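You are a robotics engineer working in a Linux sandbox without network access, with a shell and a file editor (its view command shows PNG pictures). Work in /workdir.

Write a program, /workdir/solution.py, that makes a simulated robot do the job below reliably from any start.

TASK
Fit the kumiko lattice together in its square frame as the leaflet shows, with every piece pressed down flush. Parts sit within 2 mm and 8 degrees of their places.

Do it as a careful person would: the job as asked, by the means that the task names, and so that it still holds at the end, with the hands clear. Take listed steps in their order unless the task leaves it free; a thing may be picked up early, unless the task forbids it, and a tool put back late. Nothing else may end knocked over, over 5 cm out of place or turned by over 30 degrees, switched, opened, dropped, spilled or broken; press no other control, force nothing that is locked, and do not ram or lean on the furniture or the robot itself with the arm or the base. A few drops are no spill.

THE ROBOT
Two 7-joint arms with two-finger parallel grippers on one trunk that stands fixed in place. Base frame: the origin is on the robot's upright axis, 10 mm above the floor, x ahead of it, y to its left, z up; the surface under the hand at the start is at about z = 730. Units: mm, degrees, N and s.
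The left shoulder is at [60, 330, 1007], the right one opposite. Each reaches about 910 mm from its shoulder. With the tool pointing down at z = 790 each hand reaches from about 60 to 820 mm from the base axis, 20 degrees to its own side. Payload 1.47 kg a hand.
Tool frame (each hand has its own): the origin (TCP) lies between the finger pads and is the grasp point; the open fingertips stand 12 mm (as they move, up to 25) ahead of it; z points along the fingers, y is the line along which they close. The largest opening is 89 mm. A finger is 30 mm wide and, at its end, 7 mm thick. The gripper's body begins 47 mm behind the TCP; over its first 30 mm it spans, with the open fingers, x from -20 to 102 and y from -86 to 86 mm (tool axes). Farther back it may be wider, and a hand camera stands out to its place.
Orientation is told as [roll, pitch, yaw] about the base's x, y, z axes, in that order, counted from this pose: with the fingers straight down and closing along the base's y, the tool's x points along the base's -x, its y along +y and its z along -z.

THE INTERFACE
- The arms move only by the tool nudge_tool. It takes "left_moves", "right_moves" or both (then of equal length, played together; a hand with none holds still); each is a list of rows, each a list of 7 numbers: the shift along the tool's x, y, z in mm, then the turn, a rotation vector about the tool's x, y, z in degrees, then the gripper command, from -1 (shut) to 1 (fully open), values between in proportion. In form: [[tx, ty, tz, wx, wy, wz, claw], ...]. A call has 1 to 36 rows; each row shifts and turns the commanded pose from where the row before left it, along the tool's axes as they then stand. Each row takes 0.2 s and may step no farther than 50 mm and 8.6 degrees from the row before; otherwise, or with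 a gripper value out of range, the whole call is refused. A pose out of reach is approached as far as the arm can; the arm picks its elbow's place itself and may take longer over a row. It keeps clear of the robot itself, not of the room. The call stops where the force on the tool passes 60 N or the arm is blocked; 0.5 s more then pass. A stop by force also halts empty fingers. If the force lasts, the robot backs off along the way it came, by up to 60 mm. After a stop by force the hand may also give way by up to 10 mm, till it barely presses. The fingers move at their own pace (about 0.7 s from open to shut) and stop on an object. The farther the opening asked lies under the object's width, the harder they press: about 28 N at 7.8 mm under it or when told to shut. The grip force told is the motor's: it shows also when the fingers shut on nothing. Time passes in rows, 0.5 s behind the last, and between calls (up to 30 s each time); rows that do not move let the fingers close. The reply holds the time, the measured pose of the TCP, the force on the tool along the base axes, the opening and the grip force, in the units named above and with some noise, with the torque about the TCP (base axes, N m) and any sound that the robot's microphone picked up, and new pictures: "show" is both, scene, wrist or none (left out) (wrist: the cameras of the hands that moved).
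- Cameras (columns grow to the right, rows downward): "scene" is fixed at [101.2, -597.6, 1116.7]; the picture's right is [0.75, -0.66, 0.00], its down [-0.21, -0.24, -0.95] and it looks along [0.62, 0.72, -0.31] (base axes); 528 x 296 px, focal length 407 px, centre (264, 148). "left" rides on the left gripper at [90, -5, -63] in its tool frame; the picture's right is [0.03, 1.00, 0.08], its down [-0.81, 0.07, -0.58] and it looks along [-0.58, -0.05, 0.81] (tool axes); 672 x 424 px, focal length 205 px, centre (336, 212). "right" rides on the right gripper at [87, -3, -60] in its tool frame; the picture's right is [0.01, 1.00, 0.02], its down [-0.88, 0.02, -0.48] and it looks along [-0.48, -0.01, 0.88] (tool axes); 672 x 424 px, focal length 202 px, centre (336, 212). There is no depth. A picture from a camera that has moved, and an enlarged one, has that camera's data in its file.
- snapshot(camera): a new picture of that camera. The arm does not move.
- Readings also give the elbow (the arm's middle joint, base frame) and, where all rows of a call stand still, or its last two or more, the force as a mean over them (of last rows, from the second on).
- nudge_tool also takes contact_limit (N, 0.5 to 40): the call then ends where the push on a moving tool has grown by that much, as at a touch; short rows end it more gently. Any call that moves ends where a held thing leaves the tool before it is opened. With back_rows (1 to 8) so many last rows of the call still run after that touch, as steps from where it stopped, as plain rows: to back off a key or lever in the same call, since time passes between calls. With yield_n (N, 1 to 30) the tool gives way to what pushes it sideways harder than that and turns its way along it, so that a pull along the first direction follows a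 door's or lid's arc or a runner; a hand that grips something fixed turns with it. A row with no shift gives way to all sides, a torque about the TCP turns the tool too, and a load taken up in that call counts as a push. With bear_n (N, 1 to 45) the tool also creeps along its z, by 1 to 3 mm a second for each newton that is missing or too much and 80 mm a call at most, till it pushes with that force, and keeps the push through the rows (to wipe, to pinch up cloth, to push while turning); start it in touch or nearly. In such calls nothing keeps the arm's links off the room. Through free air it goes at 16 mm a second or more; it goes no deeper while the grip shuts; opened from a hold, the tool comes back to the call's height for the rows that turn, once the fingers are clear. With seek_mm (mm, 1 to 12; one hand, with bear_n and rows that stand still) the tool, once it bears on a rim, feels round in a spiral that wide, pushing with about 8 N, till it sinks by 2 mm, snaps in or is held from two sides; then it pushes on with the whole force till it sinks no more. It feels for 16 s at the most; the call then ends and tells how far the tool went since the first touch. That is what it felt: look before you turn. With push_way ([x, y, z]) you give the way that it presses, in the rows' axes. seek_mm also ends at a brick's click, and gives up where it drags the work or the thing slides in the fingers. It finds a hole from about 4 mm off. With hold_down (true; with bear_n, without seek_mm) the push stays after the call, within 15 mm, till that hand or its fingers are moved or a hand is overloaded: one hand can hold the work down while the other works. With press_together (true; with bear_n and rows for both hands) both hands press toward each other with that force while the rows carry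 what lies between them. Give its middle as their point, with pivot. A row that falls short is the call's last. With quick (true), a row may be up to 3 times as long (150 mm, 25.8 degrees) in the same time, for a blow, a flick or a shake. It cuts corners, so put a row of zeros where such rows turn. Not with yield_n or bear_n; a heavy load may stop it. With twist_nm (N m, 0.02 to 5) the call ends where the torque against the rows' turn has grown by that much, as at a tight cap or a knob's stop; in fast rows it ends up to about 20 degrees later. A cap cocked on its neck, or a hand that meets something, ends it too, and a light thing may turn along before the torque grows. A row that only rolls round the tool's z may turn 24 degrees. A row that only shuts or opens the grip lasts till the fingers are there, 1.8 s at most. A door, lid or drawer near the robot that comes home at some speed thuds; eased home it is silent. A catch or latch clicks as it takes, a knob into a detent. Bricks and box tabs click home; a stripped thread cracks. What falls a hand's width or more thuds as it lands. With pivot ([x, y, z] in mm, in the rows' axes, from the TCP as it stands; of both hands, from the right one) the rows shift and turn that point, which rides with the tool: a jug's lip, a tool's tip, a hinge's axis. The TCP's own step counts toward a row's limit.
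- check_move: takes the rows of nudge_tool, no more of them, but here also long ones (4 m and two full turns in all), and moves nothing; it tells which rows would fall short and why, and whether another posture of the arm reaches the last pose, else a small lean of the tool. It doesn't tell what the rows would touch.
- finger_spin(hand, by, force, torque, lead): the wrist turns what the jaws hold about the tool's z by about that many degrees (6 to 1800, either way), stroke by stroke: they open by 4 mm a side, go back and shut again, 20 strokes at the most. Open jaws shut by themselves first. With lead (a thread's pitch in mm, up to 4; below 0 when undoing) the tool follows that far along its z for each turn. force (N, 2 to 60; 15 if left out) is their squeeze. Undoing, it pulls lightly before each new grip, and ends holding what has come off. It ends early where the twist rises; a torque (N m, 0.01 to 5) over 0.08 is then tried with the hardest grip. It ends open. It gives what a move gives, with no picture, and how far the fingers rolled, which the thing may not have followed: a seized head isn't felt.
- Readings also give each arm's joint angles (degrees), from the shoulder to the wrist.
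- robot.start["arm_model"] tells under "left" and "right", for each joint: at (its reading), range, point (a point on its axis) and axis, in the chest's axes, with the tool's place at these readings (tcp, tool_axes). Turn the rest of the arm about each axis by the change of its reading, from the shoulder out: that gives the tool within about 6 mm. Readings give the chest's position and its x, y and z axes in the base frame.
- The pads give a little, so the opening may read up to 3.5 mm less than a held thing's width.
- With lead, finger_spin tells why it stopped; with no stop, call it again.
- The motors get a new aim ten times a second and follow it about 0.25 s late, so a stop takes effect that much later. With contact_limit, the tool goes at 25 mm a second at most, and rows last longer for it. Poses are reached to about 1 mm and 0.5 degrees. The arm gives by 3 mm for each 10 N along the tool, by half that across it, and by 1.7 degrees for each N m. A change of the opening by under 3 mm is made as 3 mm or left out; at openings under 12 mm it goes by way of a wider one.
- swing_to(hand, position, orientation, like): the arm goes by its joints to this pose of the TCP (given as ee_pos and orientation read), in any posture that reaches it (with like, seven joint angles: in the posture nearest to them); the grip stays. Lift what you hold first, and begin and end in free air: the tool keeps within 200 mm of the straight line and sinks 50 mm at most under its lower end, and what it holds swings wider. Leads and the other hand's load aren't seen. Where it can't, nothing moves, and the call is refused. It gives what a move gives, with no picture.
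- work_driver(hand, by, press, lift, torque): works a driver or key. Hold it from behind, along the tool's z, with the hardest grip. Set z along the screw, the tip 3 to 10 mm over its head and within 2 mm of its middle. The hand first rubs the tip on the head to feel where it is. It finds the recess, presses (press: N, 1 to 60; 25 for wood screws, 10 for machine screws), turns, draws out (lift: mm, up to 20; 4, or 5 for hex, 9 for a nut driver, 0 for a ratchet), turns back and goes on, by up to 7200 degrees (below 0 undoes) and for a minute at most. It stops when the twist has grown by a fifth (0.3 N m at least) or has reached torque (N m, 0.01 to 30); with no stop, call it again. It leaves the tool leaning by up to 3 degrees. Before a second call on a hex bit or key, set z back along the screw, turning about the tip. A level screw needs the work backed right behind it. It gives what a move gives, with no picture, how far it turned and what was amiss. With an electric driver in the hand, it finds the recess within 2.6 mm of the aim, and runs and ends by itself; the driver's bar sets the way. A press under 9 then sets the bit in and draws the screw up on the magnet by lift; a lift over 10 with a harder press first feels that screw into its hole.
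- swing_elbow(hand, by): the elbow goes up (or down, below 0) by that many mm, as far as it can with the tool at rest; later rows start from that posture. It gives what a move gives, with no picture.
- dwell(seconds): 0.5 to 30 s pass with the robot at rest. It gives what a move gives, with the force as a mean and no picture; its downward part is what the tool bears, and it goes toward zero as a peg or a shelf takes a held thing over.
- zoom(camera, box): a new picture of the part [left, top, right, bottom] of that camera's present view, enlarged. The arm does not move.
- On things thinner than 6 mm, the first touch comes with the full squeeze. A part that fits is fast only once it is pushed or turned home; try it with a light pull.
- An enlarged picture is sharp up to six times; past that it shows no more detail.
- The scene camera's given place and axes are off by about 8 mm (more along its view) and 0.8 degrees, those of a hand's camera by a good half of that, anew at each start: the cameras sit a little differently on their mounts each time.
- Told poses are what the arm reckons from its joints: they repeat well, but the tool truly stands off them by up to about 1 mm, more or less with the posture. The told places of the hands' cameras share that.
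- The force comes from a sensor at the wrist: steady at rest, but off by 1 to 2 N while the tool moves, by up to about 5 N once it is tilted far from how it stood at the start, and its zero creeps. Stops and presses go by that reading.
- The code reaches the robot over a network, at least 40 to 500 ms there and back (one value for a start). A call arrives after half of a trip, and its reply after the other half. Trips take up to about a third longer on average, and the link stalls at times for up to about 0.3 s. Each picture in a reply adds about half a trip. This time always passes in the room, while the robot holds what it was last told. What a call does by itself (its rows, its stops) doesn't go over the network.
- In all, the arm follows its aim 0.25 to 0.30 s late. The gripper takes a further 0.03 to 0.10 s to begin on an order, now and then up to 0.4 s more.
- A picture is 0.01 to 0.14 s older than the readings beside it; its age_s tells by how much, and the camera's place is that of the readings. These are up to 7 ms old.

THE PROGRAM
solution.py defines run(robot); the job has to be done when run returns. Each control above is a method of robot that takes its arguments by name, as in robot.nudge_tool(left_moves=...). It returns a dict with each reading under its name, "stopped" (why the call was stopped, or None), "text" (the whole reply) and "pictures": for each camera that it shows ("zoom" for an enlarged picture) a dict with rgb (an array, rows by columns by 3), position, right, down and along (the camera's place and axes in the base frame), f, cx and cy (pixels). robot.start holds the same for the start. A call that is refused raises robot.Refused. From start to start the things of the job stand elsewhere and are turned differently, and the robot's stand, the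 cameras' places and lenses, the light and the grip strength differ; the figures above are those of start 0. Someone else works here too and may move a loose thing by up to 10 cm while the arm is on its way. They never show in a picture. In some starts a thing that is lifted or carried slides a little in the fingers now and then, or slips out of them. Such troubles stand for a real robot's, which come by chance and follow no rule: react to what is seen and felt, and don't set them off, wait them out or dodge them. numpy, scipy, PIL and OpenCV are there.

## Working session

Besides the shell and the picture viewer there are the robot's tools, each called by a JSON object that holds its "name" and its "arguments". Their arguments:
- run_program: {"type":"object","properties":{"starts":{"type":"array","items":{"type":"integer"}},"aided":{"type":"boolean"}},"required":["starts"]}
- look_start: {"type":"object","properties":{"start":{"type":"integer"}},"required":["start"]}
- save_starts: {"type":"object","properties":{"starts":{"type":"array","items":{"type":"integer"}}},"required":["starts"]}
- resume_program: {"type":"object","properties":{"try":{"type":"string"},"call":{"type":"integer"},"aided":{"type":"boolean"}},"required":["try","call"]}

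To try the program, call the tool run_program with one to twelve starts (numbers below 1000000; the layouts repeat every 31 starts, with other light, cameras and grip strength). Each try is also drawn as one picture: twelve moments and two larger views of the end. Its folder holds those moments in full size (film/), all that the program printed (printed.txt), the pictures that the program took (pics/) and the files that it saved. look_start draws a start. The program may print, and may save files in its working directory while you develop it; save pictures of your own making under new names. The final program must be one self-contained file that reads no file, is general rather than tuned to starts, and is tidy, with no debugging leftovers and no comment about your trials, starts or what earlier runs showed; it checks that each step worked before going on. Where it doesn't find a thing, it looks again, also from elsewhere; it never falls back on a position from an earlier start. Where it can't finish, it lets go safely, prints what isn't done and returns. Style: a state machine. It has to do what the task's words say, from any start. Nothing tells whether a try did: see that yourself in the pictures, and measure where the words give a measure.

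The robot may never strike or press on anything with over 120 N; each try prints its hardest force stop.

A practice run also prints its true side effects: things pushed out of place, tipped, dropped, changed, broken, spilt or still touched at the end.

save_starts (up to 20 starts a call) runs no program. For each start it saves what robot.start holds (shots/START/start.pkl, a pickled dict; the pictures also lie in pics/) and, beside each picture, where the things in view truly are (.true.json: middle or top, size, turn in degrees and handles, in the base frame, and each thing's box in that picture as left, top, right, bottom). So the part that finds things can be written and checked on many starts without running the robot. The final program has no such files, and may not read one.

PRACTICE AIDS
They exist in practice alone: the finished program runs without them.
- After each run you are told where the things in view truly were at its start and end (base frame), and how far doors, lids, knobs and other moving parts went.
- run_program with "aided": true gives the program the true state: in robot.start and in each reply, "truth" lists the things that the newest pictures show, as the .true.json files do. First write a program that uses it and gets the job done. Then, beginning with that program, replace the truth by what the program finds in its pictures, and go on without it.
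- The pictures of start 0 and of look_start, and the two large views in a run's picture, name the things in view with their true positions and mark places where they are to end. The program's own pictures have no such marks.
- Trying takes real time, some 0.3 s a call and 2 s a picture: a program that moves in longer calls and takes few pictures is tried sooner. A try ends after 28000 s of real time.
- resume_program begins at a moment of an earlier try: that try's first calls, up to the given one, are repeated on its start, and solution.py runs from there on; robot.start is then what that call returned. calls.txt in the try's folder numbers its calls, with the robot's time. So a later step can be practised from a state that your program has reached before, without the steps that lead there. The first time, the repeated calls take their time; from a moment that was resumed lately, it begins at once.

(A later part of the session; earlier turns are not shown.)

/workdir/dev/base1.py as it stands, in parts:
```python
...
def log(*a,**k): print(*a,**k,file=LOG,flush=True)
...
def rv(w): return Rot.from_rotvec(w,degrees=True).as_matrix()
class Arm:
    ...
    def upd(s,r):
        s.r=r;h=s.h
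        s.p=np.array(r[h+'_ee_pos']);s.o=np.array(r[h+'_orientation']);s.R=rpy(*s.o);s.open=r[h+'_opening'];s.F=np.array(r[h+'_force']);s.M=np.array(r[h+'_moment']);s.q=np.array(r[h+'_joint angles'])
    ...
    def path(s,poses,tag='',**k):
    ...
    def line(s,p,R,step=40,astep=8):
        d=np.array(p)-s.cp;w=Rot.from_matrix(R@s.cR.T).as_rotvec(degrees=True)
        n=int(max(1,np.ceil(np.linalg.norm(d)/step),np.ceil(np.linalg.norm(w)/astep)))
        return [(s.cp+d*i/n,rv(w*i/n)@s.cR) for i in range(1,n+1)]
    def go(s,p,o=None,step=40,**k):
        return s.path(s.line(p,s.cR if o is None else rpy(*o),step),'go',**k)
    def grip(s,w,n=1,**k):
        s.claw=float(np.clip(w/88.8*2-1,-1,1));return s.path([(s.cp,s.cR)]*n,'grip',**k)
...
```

```bash
cd /workdir
cat dev/base1.py > solution.py; cat >> solution.py <<'EOF'
REC=[]
def margin(A,p,R):
    d=np.array([60,330*A.s,1007])-(p-247*R[:,2]);a=d@R[:,2];r=np.linalg.norm(d-a*R[:,2]);return 648.9-np.hypot(a,r-76)
def ori(phi,lean): return rv([0,0,phi])@rv([0,-lean,0])@np.diag([1.,-1,-1])
def goto(A,p,phi,lean):
    p=np.array(p,float);R=ori(phi,lean)
    while margin(A,p,R)<20:
        d=np.array([60,330*A.s])-p[:2];p[:2]+=5*d/np.linalg.norm(d)
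    A.path(A.line(p,R,50,8.5)+[(p,R)],'go');log('    elbow',A.r[A.h+'_elbow'],'margin %.0f'%margin(A,p,R))
def shot(A,tag,zoom=None):
    r=A.robot.snapshot(camera=A.h);A.pic=r['pictures'][A.h]
    REC.append(dict(tag=tag,hand=A.h,pic=A.pic,p=A.p,R=A.R,open=A.open,keys={k:v for k,v in r.items() if k not in('pictures','truth')}))
def run(robot):
    L=Arm(robot,'left');R=Arm(robot,'right');L.s=1;R.s=-1
    tr=robot.start['truth'];fr=tr[0];C=np.array([*fr['centre'][:2],fr['foot_top_z'][1]])
    for A in (L,R):
        log(A.h,'start',A.p,A.q,robot.start[A.h+'_elbow'])
        if abs(A.p[1])>400:
            ax=robot.start['arm_model'][A.h]['axis'][6][2]
            A.go([430,A.s*350,1020],(0,0,-np.sign(ax*A.q[6])*40))
        try:
            r=robot.swing_to(hand=A.h,position=[480,A.s*290,1000],orientation=[0,0,180],like=[0,0,0,110,0,60,A.s*45])
            A.upd(r);A.cp,A.cR=A.p.copy(),A.R.copy();log('swing',r['clock'],A.p,A.o,A.q,r[A.h+'_elbow'],r['stopped'])
        except robot.Refused as e: log('REFUSED',e);return
    for A in (L,R):
        s=A.s
        for d,phi,lean in [([-60,0,200],0,25),([-55,0,50],0,25),([-10,0,110],-80*s,0),([-60,0,100],55*s,10)]:
            goto(A,C+d,phi,lean);shot(A,'cal')
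        for dx,dy in [(-130,60),(-130,170),(-130,280),(-130,370),(20,370),(20,280),(20,210),(20,140)]:
            goto(A,C+[dx,dy*s,110],0,20);shot(A,'survey')
        for w in (60,25):
            A.grip(w,3);shot(A,'finger')
        A.grip(88.8)
        goto(A,[450,s*300,980],0,0)
    pickle.dump(dict(rec=REC,truth=tr),open('rec.pkl','wb'))
EOF
```

```text
(no output)
```

{"name": "run_program", "arguments": {"starts": [3,4,5,10,11,62], "aided": true}}

```text
start 3: the program ran to its end; ended at 75 s after 63 calls; force stops 0; side effects: none; picture: runs/008_start3/film.png
truly, at the start (base frame, mm): lattice frame middle [641.0, -27.0, 770.0], turned -90.0 degrees; long bar middle [697.0, 122.0, 765.0], turned 9.0 degrees; long bar middle [686.0, 179.0, 765.0], turned 4.0 degrees; long bar middle [666.0, 193.0, 765.0], turned -171.0 degrees; long bar middle [673.0, 254.0, 765.0], turned -172.0 degrees; cross piece middle [756.0, -162.0, 765.0], turned 16.0 degrees; cross piece middle [772.0, -208.0, 765.0], turned 60.0 degrees; cross piece middle [842.0, -371.0, 764.0], turned -71.0 degrees; cross piece middle [752.0, -397.0, 757.0], turned -171.0 degrees; cross piece middle [646.0, -175.0, 765.0], turned -164.0 degrees; cross piece middle [665.0, -206.0, 765.0], turned -166.0 degrees; cross piece middle [641.0, -261.0, 765.0], turned -158.0 degrees; cross piece middle [641.0, -291.0, 765.0], turned -169.0 degrees; green diamond middle [425.0, 308.0, 757.0], turned 166.0 degrees; green diamond middle [607.0, 319.0, 765.0], turned -15.0 degrees; green diamond middle [738.0, -323.0, 765.0], turned -149.0 degrees
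truly, at the end (base frame, mm): lattice frame middle [641.0, -27.0, 770.0], turned -90.0 degrees; long bar middle [697.0, 122.0, 765.0], turned 9.0 degrees; long bar middle [686.0, 179.0, 765.0], turned 4.0 degrees; long bar middle [666.0, 193.0, 765.0], turned -171.0 degrees; long bar middle [673.0, 254.0, 765.0], turned -172.0 degrees; cross piece middle [756.0, -162.0, 765.0], turned 16.0 degrees; cross piece middle [772.0, -208.0, 765.0], turned 60.0 degrees; cross piece middle [842.0, -371.0, 764.0], turned -71.0 degrees; cross piece middle [752.0, -397.0, 757.0], turned -171.0 degrees; cross piece middle [646.0, -175.0, 765.0], turned -164.0 degrees; cross piece middle [665.0, -206.0, 765.0], turned -166.0 degrees; cross piece middle [641.0, -261.0, 765.0], turned -158.0 degrees; cross piece middle [641.0, -291.0, 765.0], turned -169.0 degrees; green diamond middle [425.0, 308.0, 757.0], turned 166.0 degrees; green diamond middle [607.0, 319.0, 765.0], turned -15.0 degrees; green diamond middle [738.0, -323.0, 765.0], turned -149.0 degrees

start 4: the program ran to its end; ended at 82 s after 62 calls; force stops 0; side effects: none; picture: runs/008_start4/film.png
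truly, at the start (base frame, mm): lattice frame middle [644.0, -77.0, 768.0], turned -91.0 degrees; long bar middle [650.0, 67.0, 762.0], turned 2.0 degrees; long bar middle [634.0, 125.0, 762.0], turned -1.0 degrees; long bar middle [648.0, 156.0, 762.0], turned -177.0 degrees; long bar middle [662.0, 183.0, 762.0], turned -177.0 degrees; cross piece middle [695.0, -249.0, 762.0], turned -18.0 degrees; cross piece middle [690.0, -279.0, 762.0], turned -15.0 degrees; cross piece middle [742.0, -399.0, 762.0], turned 99.0 degrees; cross piece middle [684.0, -344.0, 762.0], turned -124.0 degrees; cross piece middle [571.0, -233.0, 762.0], turned 163.0 degrees; cross piece middle [557.0, -255.0, 762.0], turned 163.0 degrees; cross piece middle [592.0, -307.0, 762.0], turned 174.0 degrees; cross piece middle [572.0, -334.0, 762.0], turned 171.0 degrees; green diamond middle [431.0, 222.0, 754.0], turned -89.0 degrees; green diamond middle [589.0, 240.0, 762.0], turned 57.0 degrees; green diamond middle [673.0, 220.0, 762.0], turned -97.0 degrees
truly, at the end (base frame, mm): lattice frame middle [644.0, -77.0, 768.0], turned -91.0 degrees; long bar middle [650.0, 67.0, 762.0], turned 2.0 degrees; long bar middle [634.0, 125.0, 762.0], turned -1.0 degrees; long bar middle [648.0, 156.0, 762.0], turned -177.0 degrees; long bar middle [662.0, 183.0, 762.0], turned -177.0 degrees; cross piece middle [695.0, -249.0, 762.0], turned -18.0 degrees; cross piece middle [690.0, -279.0, 762.0], turned -15.0 degrees; cross piece middle [742.0, -399.0, 762.0], turned 99.0 degrees; cross piece middle [684.0, -344.0, 762.0], turned -124.0 degrees; cross piece middle [571.0, -233.0, 762.0], turned 163.0 degrees; cross piece middle [557.0, -255.0, 762.0], turned 163.0 degrees; cross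 piece middle [592.0, -307.0, 762.0], turned 174.0 degrees; cross piece middle [572.0, -334.0, 762.0], turned 171.0 degrees; green diamond middle [431.0, 222.0, 754.0], turned -89.0 degrees; green diamond middle [589.0, 240.0, 762.0], turned 57.0 degrees; green diamond middle [673.0, 220.0, 762.0], turned -97.0 degrees

start 5: the program ran to its end; ended at 91 s after 62 calls; force stops 0; side effects: none; picture: runs/008_start5/film.png
truly, at the start (base frame, mm): lattice frame middle [670.0, -8.0, 758.0], turned -89.0 degrees; long bar middle [670.0, 134.0, 752.0], turned -1.0 degrees; long bar middle [677.0, 174.0, 752.0], turned 3.0 degrees; long bar middle [719.0, 197.0, 752.0], turned -175.0 degrees; long bar middle [690.0, 255.0, 752.0], turned -179.0 degrees; cross piece middle [720.0, -166.0, 752.0], turned -11.0 degrees; cross piece middle [717.0, -247.0, 752.0], turned -2.0 degrees; cross piece middle [772.0, -276.0, 752.0], turned -178.0 degrees; cross piece middle [799.0, -301.0, 752.0], turned 176.0 degrees; cross piece middle [609.0, -161.0, 752.0], turned 171.0 degrees; cross piece middle [599.0, -201.0, 752.0], turned 158.0 degrees; cross piece middle [621.0, -242.0, 752.0], turned 170.0 degrees; cross piece middle [587.0, -283.0, 752.0], turned -179.0 degrees; green diamond middle [546.0, 309.0, 751.0], turned 170.0 degrees; green diamond middle [663.0, -393.0, 752.0], turned -157.0 degrees; green diamond middle [755.0, 319.0, 752.0], turned -59.0 degrees
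truly, at the end (base frame, mm): lattice frame middle [670.0, -8.0, 758.0], turned -89.0 degrees; long bar middle [670.0, 134.0, 752.0], turned -1.0 degrees; long bar middle [677.0, 174.0, 752.0], turned 3.0 degrees; long bar middle [719.0, 197.0, 752.0], turned -175.0 degrees; long bar middle [690.0, 255.0, 752.0], turned -179.0 degrees; cross piece middle [720.0, -166.0, 752.0], turned -11.0 degrees; cross piece middle [717.0, -247.0, 752.0], turned -2.0 degrees; cross piece middle [772.0, -276.0, 752.0], turned -178.0 degrees; cross piece middle [799.0, -301.0, 752.0], turned 176.0 degrees; cross piece middle [609.0, -161.0, 752.0], turned 171.0 degrees; cross piece middle [599.0, -201.0, 752.0], turned 158.0 degrees; cross piece middle [621.0, -242.0, 752.0], turned 170.0 degrees; cross piece middle [587.0, -283.0, 752.0], turned -179.0 degrees; green diamond middle [546.0, 309.0, 751.0], turned 170.0 degrees; green diamond middle [663.0, -393.0, 752.0], turned -157.0 degrees; green diamond middle [755.0, 319.0, 752.0], turned -59.0 degrees

start 10: the program ran to its end; ended at 84 s after 63 calls; force stops 0; side effects: none; picture: runs/008_start10/film.png
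truly, at the start (base frame, mm): lattice frame middle [715.0, -76.0, 754.0], turned -97.0 degrees; long bar middle [741.0, 73.0, 748.0], turned -7.0 degrees; long bar middle [750.0, 123.0, 748.0], turned -5.0 degrees; long bar middle [757.0, 139.0, 748.0], turned 172.0 degrees; long bar middle [746.0, 204.0, 748.0], turned 179.0 degrees; cross piece middle [759.0, -240.0, 748.0], turned -14.0 degrees; cross piece middle [735.0, -282.0, 748.0], turned -9.0 degrees; cross piece middle [718.0, -304.0, 748.0], turned -15.0 degrees; cross piece middle [749.0, -397.0, 748.0], turned -33.0 degrees; cross piece middle [658.0, -204.0, 748.0], turned 179.0 degrees; cross piece middle [624.0, -271.0, 748.0], turned 165.0 degrees; cross piece middle [606.0, -291.0, 748.0], turned 162.0 degrees; cross piece middle [617.0, -359.0, 748.0], turned -173.0 degrees; green diamond middle [447.0, -16.0, 740.0], turned -162.0 degrees; green diamond middle [713.0, 307.0, 745.0], turned -145.0 degrees; green diamond middle [774.0, 253.0, 748.0], turned -37.0 degrees
truly, at the end (base frame, mm): lattice frame middle [715.0, -76.0, 754.0], turned -97.0 degrees; long bar middle [741.0, 73.0, 748.0], turned -7.0 degrees; long bar middle [750.0, 123.0, 748.0], turned -5.0 degrees; long bar middle [757.0, 139.0, 748.0], turned 172.0 degrees; long bar middle [746.0, 204.0, 748.0], turned 179.0 degrees; cross piece middle [759.0, -240.0, 748.0], turned -14.0 degrees; cross piece middle [735.0, -282.0, 748.0], turned -9.0 degrees; cross piece middle [718.0, -304.0, 748.0], turned -15.0 degrees; cross piece middle [749.0, -397.0, 748.0], turned -33.0 degrees; cross piece middle [658.0, -204.0, 748.0], turned 179.0 degrees; cross piece middle [624.0, -271.0, 748.0], turned 165.0 degrees; cross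 piece middle [606.0, -291.0, 748.0], turned 162.0 degrees; cross piece middle [617.0, -359.0, 748.0], turned -173.0 degrees; green diamond middle [447.0, -16.0, 740.0], turned -162.0 degrees; green diamond middle [713.0, 307.0, 745.0], turned -145.0 degrees; green diamond middle [774.0, 253.0, 748.0], turned -37.0 degrees

start 11: the program ran to its end; ended at 105 s after 62 calls; force stops 0; side effects: none; picture: runs/008_start11/film.png
truly, at the start (base frame, mm): lattice frame middle [701.0, 70.0, 753.0], turned -91.0 degrees; long bar middle [682.0, 216.0, 748.0], turned 5.0 degrees; long bar middle [710.0, 280.0, 748.0], turned -3.0 degrees; long bar middle [707.0, 305.0, 748.0], turned -1.0 degrees; long bar middle [691.0, 359.0, 748.0], turned -7.0 degrees; cross piece middle [737.0, -69.0, 748.0], turned -11.0 degrees; cross piece middle [746.0, -125.0, 748.0], turned -12.0 degrees; cross piece middle [602.0, -262.0, 748.0], turned 19.0 degrees; cross piece middle [720.0, -202.0, 748.0], turned 26.0 degrees; cross piece middle [634.0, -93.0, 748.0], turned 12.0 degrees; cross piece middle [636.0, -124.0, 748.0], turned -159.0 degrees; cross piece middle [635.0, -163.0, 748.0], turned -146.0 degrees; cross piece middle [618.0, -207.0, 748.0], turned -133.0 degrees; green diamond middle [552.0, 312.0, 748.0], turned -75.0 degrees; green diamond middle [656.0, 416.0, 748.0], turned -146.0 degrees; green diamond middle [755.0, 411.0, 748.0], turned -108.0 degrees
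truly, at the end (base frame, mm): lattice frame middle [701.0, 70.0, 753.0], turned -91.0 degrees; long bar middle [682.0, 216.0, 748.0], turned 5.0 degrees; long bar middle [710.0, 280.0, 748.0], turned -3.0 degrees; long bar middle [707.0, 305.0, 748.0], turned -1.0 degrees; long bar middle [691.0, 359.0, 748.0], turned -7.0 degrees; cross piece middle [737.0, -69.0, 748.0], turned -11.0 degrees; cross piece middle [746.0, -125.0, 748.0], turned -12.0 degrees; cross piece middle [602.0, -262.0, 748.0], turned 19.0 degrees; cross piece middle [720.0, -202.0, 748.0], turned 26.0 degrees; cross piece middle [634.0, -93.0, 748.0], turned 12.0 degrees; cross piece middle [636.0, -124.0, 748.0], turned -159.0 degrees; cross piece middle [635.0, -163.0, 748.0], turned -146.0 degrees; cross piece middle [618.0, -207.0, 748.0], turned -133.0 degrees; green diamond middle [552.0, 312.0, 748.0], turned -75.0 degrees; green diamond middle [656.0, 416.0, 748.0], turned -146.0 degrees; green diamond middle [755.0, 411.0, 748.0], turned -108.0 degrees

start 62: the program ran to its end; ended at 74 s after 63 calls; force stops 0; side effects: none; picture: runs/008_start62/film.png
truly, at the start (base frame, mm): lattice frame middle [692.0, 75.0, 755.0], turned -90.0 degrees; long bar middle [692.0, 228.0, 749.0], turned 0.0 degrees; long bar middle [702.0, 269.0, 749.0], turned 1.0 degrees; long bar middle [676.0, 298.0, 749.0], turned 6.0 degrees; long bar middle [678.0, 347.0, 749.0], turned 1.0 degrees; cross piece middle [724.0, -92.0, 749.0], turned 3.0 degrees; cross piece middle [747.0, -116.0, 749.0], turned 0.0 degrees; cross piece middle [794.0, -248.0, 749.0], turned -179.0 degrees; cross piece middle [741.0, -202.0, 749.0], turned 40.0 degrees; cross piece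 middle [640.0, -71.0, 749.0], turned 3.0 degrees; cross piece middle [626.0, -115.0, 749.0], turned 1.0 degrees; cross piece middle [642.0, -142.0, 749.0], turned 4.0 degrees; cross piece middle [629.0, -196.0, 749.0], turned 169.0 degrees; green diamond middle [546.0, 455.0, 745.0], turned 50.0 degrees; green diamond middle [641.0, 412.0, 749.0], turned -115.0 degrees; green diamond middle [730.0, 405.0, 749.0], turned -17.0 degrees
truly, at the end (base frame, mm): lattice frame middle [692.0, 75.0, 755.0], turned -90.0 degrees; long bar middle [692.0, 228.0, 749.0], turned 0.0 degrees; long bar middle [702.0, 269.0, 749.0], turned 1.0 degrees; long bar middle [676.0, 298.0, 749.0], turned 6.0 degrees; long bar middle [678.0, 347.0, 749.0], turned 1.0 degrees; cross piece middle [724.0, -92.0, 749.0], turned 3.0 degrees; cross piece middle [747.0, -116.0, 749.0], turned 0.0 degrees; cross piece middle [794.0, -248.0, 749.0], turned -179.0 degrees; cross piece middle [741.0, -202.0, 749.0], turned 40.0 degrees; cross piece middle [640.0, -71.0, 749.0], turned 3.0 degrees; cross piece middle [626.0, -115.0, 749.0], turned 1.0 degrees; cross piece middle [642.0, -142.0, 749.0], turned 4.0 degrees; cross piece middle [629.0, -196.0, 749.0], turned 169.0 degrees; green diamond middle [546.0, 455.0, 745.0], turned 50.0 degrees; green diamond middle [641.0, 412.0, 749.0], turned -115.0 degrees; green diamond middle [730.0, 405.0, 749.0], turned -17.0 degrees
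```

```bash
cd /workdir; ls -d runs/*; grep -h -E "start|swing|REF" runs/0{07,08,09,10,11,12,13,14}*/log.txt 2>/dev/null | cut -c1-170; D=$(ls -d runs/*start10 | tail -1); grep -v snap $D/log.txt | sed -e 's/F \[.*q/q/' | paste - - | cut -c1-210 | head -20
```

```text
runs/002_start1
runs/003_start0
runs/004_start0
runs/005_start0
runs/006_start0
runs/008_start10
runs/008_start11
runs/008_start3
runs/008_start4
runs/008_start5
runs/008_start62
left start [ 296.   504.9 1085.1] [-54.2 -36.8  12.  129.1   7.2  87.2 135.1] [-9.9, 214.0, 1272.0]
swing 5.9 [479.8 290.4 999.8] [ -0.1  -0.2 180. ] [ 27.8 -10.9 -20.8 122.3  -4.2  68.1   8.9] [62.9, 350.1, 1304.1] None
right start [ 391.5 -247.3 1051.1] [  63.3  -35.8  -36.9  127.7  -20.7   82.8 -145.2] [26.9, -467.0, 1269.2]
swing 9.6 [ 480.2 -290.1  999.8] [  0.1   0.1 179.9] [-37.6 -13.5  39.5 122.3   9.1  68.4  -2.1] [56.9, -286.2, 1300.9] None
left start [ 392.2  245.9 1092.4] [  59.7  -32.9  -32.7  120.6  -17.1   88.  -148. ] [23.2, 449.9, 1276.9]
swing 4.2 [ 480.3  290.2 1000.1] [  0.   -0.1 179.9] [ 32.6 -11.2 -25.2 122.3  -5.1  68.1   9.6] [63.0, 354.8, 1304.0] None
right start [ 384.5  -73.6 1053.5] [  41.9  -12.8   -3.2  116.2   -0.7   76.6 -141. ] [52.1, -341.0, 1304.0]
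swing 8.1 [ 479.8 -290.1 1000.4] [  -0.1    0.  -180. ] [-36.7 -13.5  38.7 122.3   9.1  68.5  -2.2] [57.0, -287.0, 1301.2] None
left start [ 419.3  196.1 1049.2] [  71.9  -26.6  -41.7  121.6  -17.6   79.4 -143.3] [63.1, 432.1, 1287.1]
swing 3.8 [480.  290.1 999.9] [  0.   -0.1 179.9] [ 30.5 -11.2 -23.3 122.4  -4.7  68.    9.3] [62.1, 353.0, 1303.8] None
right start [ 345.9 -610.6 1097.9] [-21.8 -15.8 -19.1 110.8  -5.1  84.2 140.3] [24.1, -334.1, 1302.0]
swing 9.6 [ 480.4 -289.6  999.7] [  0.1   0.2 179.9] [-36.8 -13.5  38.9 122.5   8.9  68.2  -1.9] [56.9, -286.1, 1300.9] None
left start [ 362.   149.1 1086.3] [  49.9  -25.5  -14.6  121.    -6.3   83.8 -142.8] [19.0, 399.9, 1292.8]
swing 3.8 [479.8 290.3 999.8] [   0.1    0.1 -179.8] [ 25.  -10.9 -18.2 122.6  -3.6  67.8   8.7] [60.9, 348.0, 1304.0] None
right start [ 552.7 -278.1  998.9] [ 114.2  -49.3  -80.5  103.4  -48.5   88.3 -139.5] [195.9, -507.1, 1203.8]
swing 7.7 [ 479.8 -290.   999.9] [   0.     0.  -179.9] [-37.  -13.4  39.  122.3   9.   68.5  -2.3] [57.2, -286.9, 1301.0] None
left start [596.9 251.1 987.5] [ 127.2  -45.2  -93.4   94.   -45.4   84.8 -142.3] [228.8, 466.1, 1211.2]
swing 3.9 [ 480.   289.5 1000.1] [   0.1   -0.1 -179.7] [ 28.6 -11.  -21.5 122.3  -4.2  68.    9.3] [62.0, 351.0, 1304.1] None
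right start [ 450.2 -238.3 1077.1] [  89.2  -35.   -56.2  112.8  -28.5   88.8 -140.6] [101.9, -475.0, 1264.0]
swing 7.6 [ 480.1 -290.1  999.4] [  0.    0.  179.9] [-36.7 -13.3  38.7 122.4   9.   68.3  -2. ] [57.2, -287.0, 1302.1] None
left start [ 319.2  635.1 1033.7] [-37.1 -15.4 -11.1 121.6  -3.   73.7 133.1] [30.9, 320.9, 1302.8]
swing 5.4 [ 480.   289.8 1000.1] [  -0.1    0.1 -179.9] [ 26.3 -11.  -19.3 122.6  -4.1  67.7   8.9] [61.1, 349.0, 1304.0] None
right start [ 382.7  -82.5 1071. ] [  45.3  -14.2   -6.8  114.6   -1.7   79.5 -141. ] [50.0, -349.0, 1304.0]
swing 8.9 [ 480.5 -290.7 1000.3] [   0.    -0.1 -179.9] [-36.7 -13.2  38.7 122.1   8.9  68.6  -2.2] [58.1, -288.0, 1302.0] None
left start [ 296.   504.9 1085.1] [-54.2 -36.8  12.  129.1   7.2  87.2 135.1] [-9.9, 214.0, 1272.0]	l go t 2.7 p [ 429.2  350.8 1020.2] e [-0.8   0.8   0.2   0.13  0.15 -0.2 ] q [-38. -24.  30. 129.  12.  74. 1
swing 5.9 [479.8 290.4 999.8] [ -0.1  -0.2 180. ] [ 27.8 -10.9 -20.8 122.3  -4.2  68.1   8.9] [62.9, 350.1, 1304.1] None	right start [ 391.5 -247.3 1051.1] [  63.3  -35.8  -36.9  127.7  -20.7   82.8 -145.2] [26
swing 9.6 [ 480.2 -290.1  999.8] [  0.1   0.1 179.9] [-37.6 -13.5  39.5 122.3   9.1  68.4  -2.1] [56.9, -286.2, 1300.9] None	l go t 12.4 p [655.1 -76.1 970.7] e [ 0.1  -0.1   0.7   0.18 -0.   -0.02] q [ 44.  37
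    elbow [222.1, 185.1, 1211.0] margin 61	l go t 15.2 p [661.3 -77.1 822. ] e [ 1.3 -1.1  2.  -0.  -0.2 -0. ] q [ 45.  48. -11.  80. -13.  34.  49.] None  rt 1.4
    elbow [244.0, 158.9, 1167.0] margin 80	l go t 18.6 p [645.7 -39.5 882.1] e [-0.06 -0.79  2.1   0.02 -0.1  -0.  ] q [ 25.  54.  16.  52. -13.  76. -43.] None  rt 1.8
    elbow [296.2, 206.0, 1140.1] margin 21	l go t 23.2 p [630.6 -59.5 871.8] e [ 0.38 -0.41  1.8   0.05 -0.28 -0.14] q [ 43.  53. -11.  55.  -1.  73.  92.] None  rt 2.2
    elbow [259.9, 156.0, 1142.0] margin 25	l go t 25.9 p [585.2 -16.8 881.6] e [ 0.2 -0.8  1.6 -0.  -0.2 -0.2] q [ 41.  25.  -6. 104. -16.  36.  48.] None  rt 1.4
    elbow [194.0, 221.2, 1250.1] margin 155	l go t 27.8 p [586.   94.  881.7] e [ 1.   0.   1.7 -0.  -0.2 -0.1] q [ 32.  16.  -7. 119. -15.  28.  38.] None  rt 1.0
    elbow [172.0, 266.1, 1274.9] margin 214	l go t 29.7 p [585.9 203.7 881.5] e [ 0.9 -0.3  1.5 -0.  -0.2 -0. ] q [ 23.   9.  -8. 128.  -9.  23.  22.] None  rt 0.9
    elbow [152.9, 300.0, 1288.0] margin 254	l go t 31.6 p [586.  293.6 881.4] e [ 1.  -0.4  1.4 -0.  -0.2 -0.1] q [ 14.   7. -10. 132.  -1.  21.   5.] None  rt 0.9
    elbow [144.9, 318.0, 1291.9] margin 270	l go t 33.6 p [735.5 292.9 882. ] e [ 0.5 -1.1  2.  -0.  -0.1 -0.1] q [10. 32. -7. 95.  4. 34.  1.] None  rt 0.9
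    elbow [257.9, 302.8, 1227.9] margin 123	l go t 35.5 p [735.7 203.3 881.9] e [ 0.7  -0.7   1.9   0.09 -0.2  -0.07] q [18. 34. -8. 91.  1. 35. 11.] None  rt 0.9
    elbow [259.9, 271.8, 1220.1] margin 111	l go t 37.3 p [735.7 133.4 882.2] e [ 0.7 -0.6  2.2 -0.  -0.2 -0.1] q [24. 38. -9. 85. -1. 38. 19.] None  rt 0.9
    elbow [264.1, 246.1, 1206.9] margin 93	l go t 39.2 p [736.   63.  881.9] e [ 1.  -1.   1.9 -0.  -0.2 -0.1] q [30. 43. -9. 76. -2. 43. 26.] None  rt 0.9
    elbow [270.9, 218.0, 1184.0] margin 68	l grip t 41.1 p [736.   63.2 882.1] e [ 1.  -0.8  2.1 -0.  -0.2 -0.1] q [30. 43. -9. 76. -2. 43. 26.] None  rt 0.9
l grip t 43.2 p [736.   63.2 882.1] e [ 1.  -0.8  2.1 -0.  -0.2 -0.1] q [30. 43. -9. 76. -2. 43. 26.] None  rt 0.9	l grip t 44.9 p [736.   63.2 882.1] e [ 1.  -0.8  2.1 -0.  -0.2 -0.1] q [30. 43. -9. 76. -2. 43
l go t 47.5 p [450.  299.4 980.7] e [ 0.  -0.6  0.7 -0.1 -0.3 -0.1] q [ 23. -16. -17. 131.  -5.  65.   9.] None  rt 1.4	    elbow [34.1, 357.0, 1301.8] margin 265
r go t 49.9 p [654.4 -75.8 970.1] e [-0.6   0.2   0.1   0.09  0.3  -0.06] q [-10.  25.  43.  98. -39.  46.  50.] None  rt 1.3	    elbow [223.0, -323.9, 1255.8] margin 142
r go t 52.0 p [659.3 -75.4 819.9] e [-0.7   0.6  -0.1   0.09  0.4   0.04] q [ -3.  38.  32. 102. -56.  32.  65.] None  rt 1.0	    elbow [276.7, -314.1, 1210.0] margin 162
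r go t 55.5 p [703.9 -75.4 879.9] e [-1.1   0.6  -0.1   0.13  0.18  0.1 ] q [  1.  62.  50.  50. -42.  82. -44.] None  rt 1.8	    elbow [333.8, -286.1, 1115.0] margin 20
```

```bash
cd /workdir && ls -la . dev tools runs && cat dev/base1.py && cat solution.py
```

```text
.:
total 48
drwxr-xr-x  9 agent agent 4096 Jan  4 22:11 .
drwxr-xr-x 22 root  root  4096 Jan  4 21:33 ..
drwxr-xr-x  2 agent agent 4096 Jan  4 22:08 dev
drwxr-xr-x  2 agent agent 4096 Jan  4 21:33 pics
drwxr-xr-x 13 agent agent 4096 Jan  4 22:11 runs
drwxr-xr-x 20 agent agent 4096 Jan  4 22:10 shots
-rw-r--r--  1 agent agent 4481 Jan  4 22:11 solution.py
drwxr-xr-x  3 agent agent 4096 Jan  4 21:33 start0
drwxr-xr-x  2 agent agent 4096 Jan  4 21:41 tools
drwxr-xr-x  2 agent agent 4096 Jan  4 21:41 view

dev:
total 48
drwxr-xr-x 2 agent agent 4096 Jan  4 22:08 .
drwxr-xr-x 9 agent agent 4096 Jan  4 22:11 ..
-rw-r--r-- 1 agent agent 2059 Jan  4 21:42 base0.py
-rw-r--r-- 1 agent agent 2529 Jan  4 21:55 base1.py
-rw-r--r-- 1 agent agent 8003 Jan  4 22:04 fit0.py
-rw-r--r-- 1 agent agent  907 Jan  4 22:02 t1.py
-rw-r--r-- 1 agent agent 1683 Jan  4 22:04 t2.py
-rw-r--r-- 1 agent agent 1276 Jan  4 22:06 t3.py
-rw-r--r-- 1 agent agent 1128 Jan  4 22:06 t4.py
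-rw-r--r-- 1 agent agent  926 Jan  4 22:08 t5.py
-rw-r--r-- 1 agent agent  567 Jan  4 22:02 x1.pkl

runs:
total 52
drwxr-xr-x 13 agent agent 4096 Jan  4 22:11 .
drwxr-xr-x  9 agent agent 4096 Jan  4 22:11 ..
drwxr-xr-x  3 agent agent 4096 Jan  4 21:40 002_start1
drwxr-xr-x  4 agent agent 4096 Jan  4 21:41 003_start0
drwxr-xr-x  4 agent agent 4096 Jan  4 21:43 004_start0
drwxr-xr-x  4 agent agent 4096 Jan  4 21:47 005_start0
drwxr-xr-x  4 agent agent 4096 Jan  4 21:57 006_start0
drwxr-xr-x  4 agent agent 4096 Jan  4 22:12 008_start10
drwxr-xr-x  4 agent agent 4096 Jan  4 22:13 008_start11
drwxr-xr-x  4 agent agent 4096 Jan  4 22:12 008_start3
drwxr-xr-x  4 agent agent 4096 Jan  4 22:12 008_start4
drwxr-xr-x  4 agent agent 4096 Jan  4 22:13 008_start5
drwxr-xr-x  4 agent agent 4096 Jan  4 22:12 008_start62

tools:
total 12
drwxr-xr-x 2 agent agent 4096 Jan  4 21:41 .
drwxr-xr-x 9 agent agent 4096 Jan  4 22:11 ..
-rw-r--r-- 1 agent agent  629 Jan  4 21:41 mont.py
import numpy as np, time, pickle
from scipy.spatial.transform import Rotation as Rot
np.set_printoptions(precision=2,suppress=True,linewidth=200)
R0=np.diag([-1.,1,-1])
LOG=open('log.txt','w')
def log(*a,**k): print(*a,**k,file=LOG,flush=True)
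def rpy(r,p,y): return Rot.from_euler('xyz',[r,p,y],degrees=True).as_matrix()@R0
def rv(w): return Rot.from_rotvec(w,degrees=True).as_matrix()
class Arm:
    def __init__(s,robot,h):
        s.robot=robot;s.h=h;s.upd(robot.start);s.claw=min(1,s.open/88.8*2-1);s.cp=s.p.copy();s.cR=s.R.copy()
    def upd(s,r):
        s.r=r;h=s.h
        s.p=np.array(r[h+'_ee_pos']);s.o=np.array(r[h+'_orientation']);s.R=rpy(*s.o);s.open=r[h+'_opening'];s.F=np.array(r[h+'_force']);s.M=np.array(r[h+'_moment']);s.q=np.array(r[h+'_joint angles'])
    def err(s): return np.r_[s.p-s.cp,Rot.from_matrix(s.R@s.cR.T).as_rotvec(degrees=True)]
    def path(s,poses,tag='',**k):
        rows=[]
        for p,R in poses:
            rows.append([float(x) for x in [*(s.cR.T@(p-s.cp)),*Rot.from_matrix(s.cR.T@R).as_rotvec(degrees=True),s.claw]]);s.cp,s.cR=np.array(p,float),R
        t=time.time()
        for i in range(0,len(rows),36):
            r=s.robot.nudge_tool(**{s.h+'_moves':rows[i:i+36]},**k);s.upd(r)
        log(s.h[0],tag,'t',r['clock'],'p',s.p,'e',s.err(),'F',s.F,'M',s.M,'op',s.open,r[s.h+'_gripper_force'],'q',s.q.round(),r['stopped'],r.get('sound',''),'rt %.1f'%(time.time()-t))
        return r
    def line(s,p,R,step=40,astep=8):
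        d=np.array(p)-s.cp;w=Rot.from_matrix(R@s.cR.T).as_rotvec(degrees=True)
        n=int(max(1,np.ceil(np.linalg.norm(d)/step),np.ceil(np.linalg.norm(w)/astep)))
        return [(s.cp+d*i/n,rv(w*i/n)@s.cR) for i in range(1,n+1)]
    def go(s,p,o=None,step=40,**k):
        return s.path(s.line(p,s.cR if o is None else rpy(*o),step),'go',**k)
    def grip(s,w,n=1,**k):
        s.claw=float(np.clip(w/88.8*2-1,-1,1));return s.path([(s.cp,s.cR)]*n,'grip',**k)
    def snap(s):
        t=time.time()
        s.pic=s.robot.snapshot(camera=s.h)['pictures'][s.h];log('snap rt %.1f'%(time.time()-t));return s.pic
    def zoomat(s,P,z):
        c=s.pic;d=np.array(P)-c['position'];u=c['cx']+c['f']*d@c['right']/(d@c['along']);v=c['cy']+c['f']*d@c['down']/(d@c['along'])
        w=336/z;h=212/z;u=np.clip(u,w,672-w);v=np.clip(v,h,424-h)
        return s.robot.zoom(camera=s.h,box=[float(u-w),float(v-h),float(u+w),float(v+h)])['pictures']['zoom']
    def dwell(s,t=0.5):
        s.upd(s.robot.dwell(seconds=t));log('   dwell p',s.p,'e',s.err(),'F',s.F,'M',s.M)
import numpy as np, time, pickle
from scipy.spatial.transform import Rotation as Rot
np.set_printoptions(precision=2,suppress=True,linewidth=200)
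R0=np.diag([-1.,1,-1])
LOG=open('log.txt','w')
def log(*a,**k): print(*a,**k,file=LOG,flush=True)
def rpy(r,p,y): return Rot.from_euler('xyz',[r,p,y],degrees=True).as_matrix()@R0
def rv(w): return Rot.from_rotvec(w,degrees=True).as_matrix()
class Arm:
    def __init__(s,robot,h):
        s.robot=robot;s.h=h;s.upd(robot.start);s.claw=min(1,s.open/88.8*2-1);s.cp=s.p.copy();s.cR=s.R.copy()
    def upd(s,r):
        s.r=r;h=s.h
        s.p=np.array(r[h+'_ee_pos']);s.o=np.array(r[h+'_orientation']);s.R=rpy(*s.o);s.open=r[h+'_opening'];s.F=np.array(r[h+'_force']);s.M=np.array(r[h+'_moment']);s.q=np.array(r[h+'_joint angles'])
    def err(s): return np.r_[s.p-s.cp,Rot.from_matrix(s.R@s.cR.T).as_rotvec(degrees=True)]
    def path(s,poses,tag='',**k):
        rows=[]
        for p,R in poses:
            rows.append([float(x) for x in [*(s.cR.T@(p-s.cp)),*Rot.from_matrix(s.cR.T@R).as_rotvec(degrees=True),s.claw]]);s.cp,s.cR=np.array(p,float),R
        t=time.time()
        for i in range(0,len(rows),36):
            r=s.robot.nudge_tool(**{s.h+'_moves':rows[i:i+36]},**k);s.upd(r)
        log(s.h[0],tag,'t',r['clock'],'p',s.p,'e',s.err(),'F',s.F,'M',s.M,'op',s.open,r[s.h+'_gripper_force'],'q',s.q.round(),r['stopped'],r.get('sound',''),'rt %.1f'%(time.time()-t))
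        return r
    def line(s,p,R,step=40,astep=8):
        d=np.array(p)-s.cp;w=Rot.from_matrix(R@s.cR.T).as_rotvec(degrees=True)
        n=int(max(1,np.ceil(np.linalg.norm(d)/step),np.ceil(np.linalg.norm(w)/astep)))
        return [(s.cp+d*i/n,rv(w*i/n)@s.cR) for i in range(1,n+1)]
    def go(s,p,o=None,step=40,**k):
        return s.path(s.line(p,s.cR if o is None else rpy(*o),step),'go',**k)
    def grip(s,w,n=1,**k):
        s.claw=float(np.clip(w/88.8*2-1,-1,1));return s.path([(s.cp,s.cR)]*n,'grip',**k)
    def snap(s):
        t=time.time()
        s.pic=s.robot.snapshot(camera=s.h)['pictures'][s.h];log('snap rt %.1f'%(time.time()-t));return s.pic
    def zoomat(s,P,z):
        c=s.pic;d=np.array(P)-c['position'];u=c['cx']+c['f']*d@c['right']/(d@c['along']);v=c['cy']+c['f']*d@c['down']/(d@c['along'])
        w=336/z;h=212/z;u=np.clip(u,w,672-w);v=np.clip(v,h,424-h)
        return s.robot.zoom(camera=s.h,box=[float(u-w),float(v-h),float(u+w),float(v+h)])['pictures']['zoom']
    def dwell(s,t=0.5):
        s.upd(s.robot.dwell(seconds=t));log('   dwell p',s.p,'e',s.err(),'F',s.F,'M',s.M)
REC=[]
def margin(A,p,R):
    d=np.array([60,330*A.s,1007])-(p-247*R[:,2]);a=d@R[:,2];r=np.linalg.norm(d-a*R[:,2]);return 648.9-np.hypot(a,r-76)
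def ori(phi,lean): return rv([0,0,phi])@rv([0,-lean,0])@np.diag([1.,-1,-1])
def goto(A,p,phi,lean):
    p=np.array(p,float);R=ori(phi,lean)
    while margin(A,p,R)<20:
        d=np.array([60,330*A.s])-p[:2];p[:2]+=5*d/np.linalg.norm(d)
    A.path(A.line(p,R,50,8.5)+[(p,R)],'go');log('    elbow',A.r[A.h+'_elbow'],'margin %.0f'%margin(A,p,R))
def shot(A,tag,zoom=None):
    r=A.robot.snapshot(camera=A.h);A.pic=r['pictures'][A.h]
    REC.append(dict(tag=tag,hand=A.h,pic=A.pic,p=A.p,R=A.R,open=A.open,keys={k:v for k,v in r.items() if k not in('pictures','truth')}))
def run(robot):
    L=Arm(robot,'left');R=Arm(robot,'right');L.s=1;R.s=-1
    tr=robot.start['truth'];fr=tr[0];C=np.array([*fr['centre'][:2],fr['foot_top_z'][1]])
    for A in (L,R):
        log(A.h,'start',A.p,A.q,robot.start[A.h+'_elbow'])
        if abs(A.p[1])>400:
            ax=robot.start['arm_model'][A.h]['axis'][6][2]
            A.go([430,A.s*350,1020],(0,0,-np.sign(ax*A.q[6])*40))
        try:
            r=robot.swing_to(hand=A.h,position=[480,A.s*290,1000],orientation=[0,0,180],like=[0,0,0,110,0,60,A.s*45])
            A.upd(r);A.cp,A.cR=A.p.copy(),A.R.copy();log('swing',r['clock'],A.p,A.o,A.q,r[A.h+'_elbow'],r['stopped'])
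        except robot.Refused as e: log('REFUSED',e);return
    for A in (L,R):
        s=A.s
        for d,phi,lean in [([-60,0,200],0,25),([-55,0,50],0,25),([-10,0,110],-80*s,0),([-60,0,100],55*s,10)]:
            goto(A,C+d,phi,lean);shot(A,'cal')
        for dx,dy in [(-130,60),(-130,170),(-130,280),(-130,370),(20,370),(20,280),(20,210),(20,140)]:
            goto(A,C+[dx,dy*s,110],0,20);shot(A,'survey')
        for w in (60,25):
            A.grip(w,3);shot(A,'finger')
        A.grip(88.8)
        goto(A,[450,s*300,980],0,0)
    pickle.dump(dict(rec=REC,truth=tr),open('rec.pkl','wb'))
```

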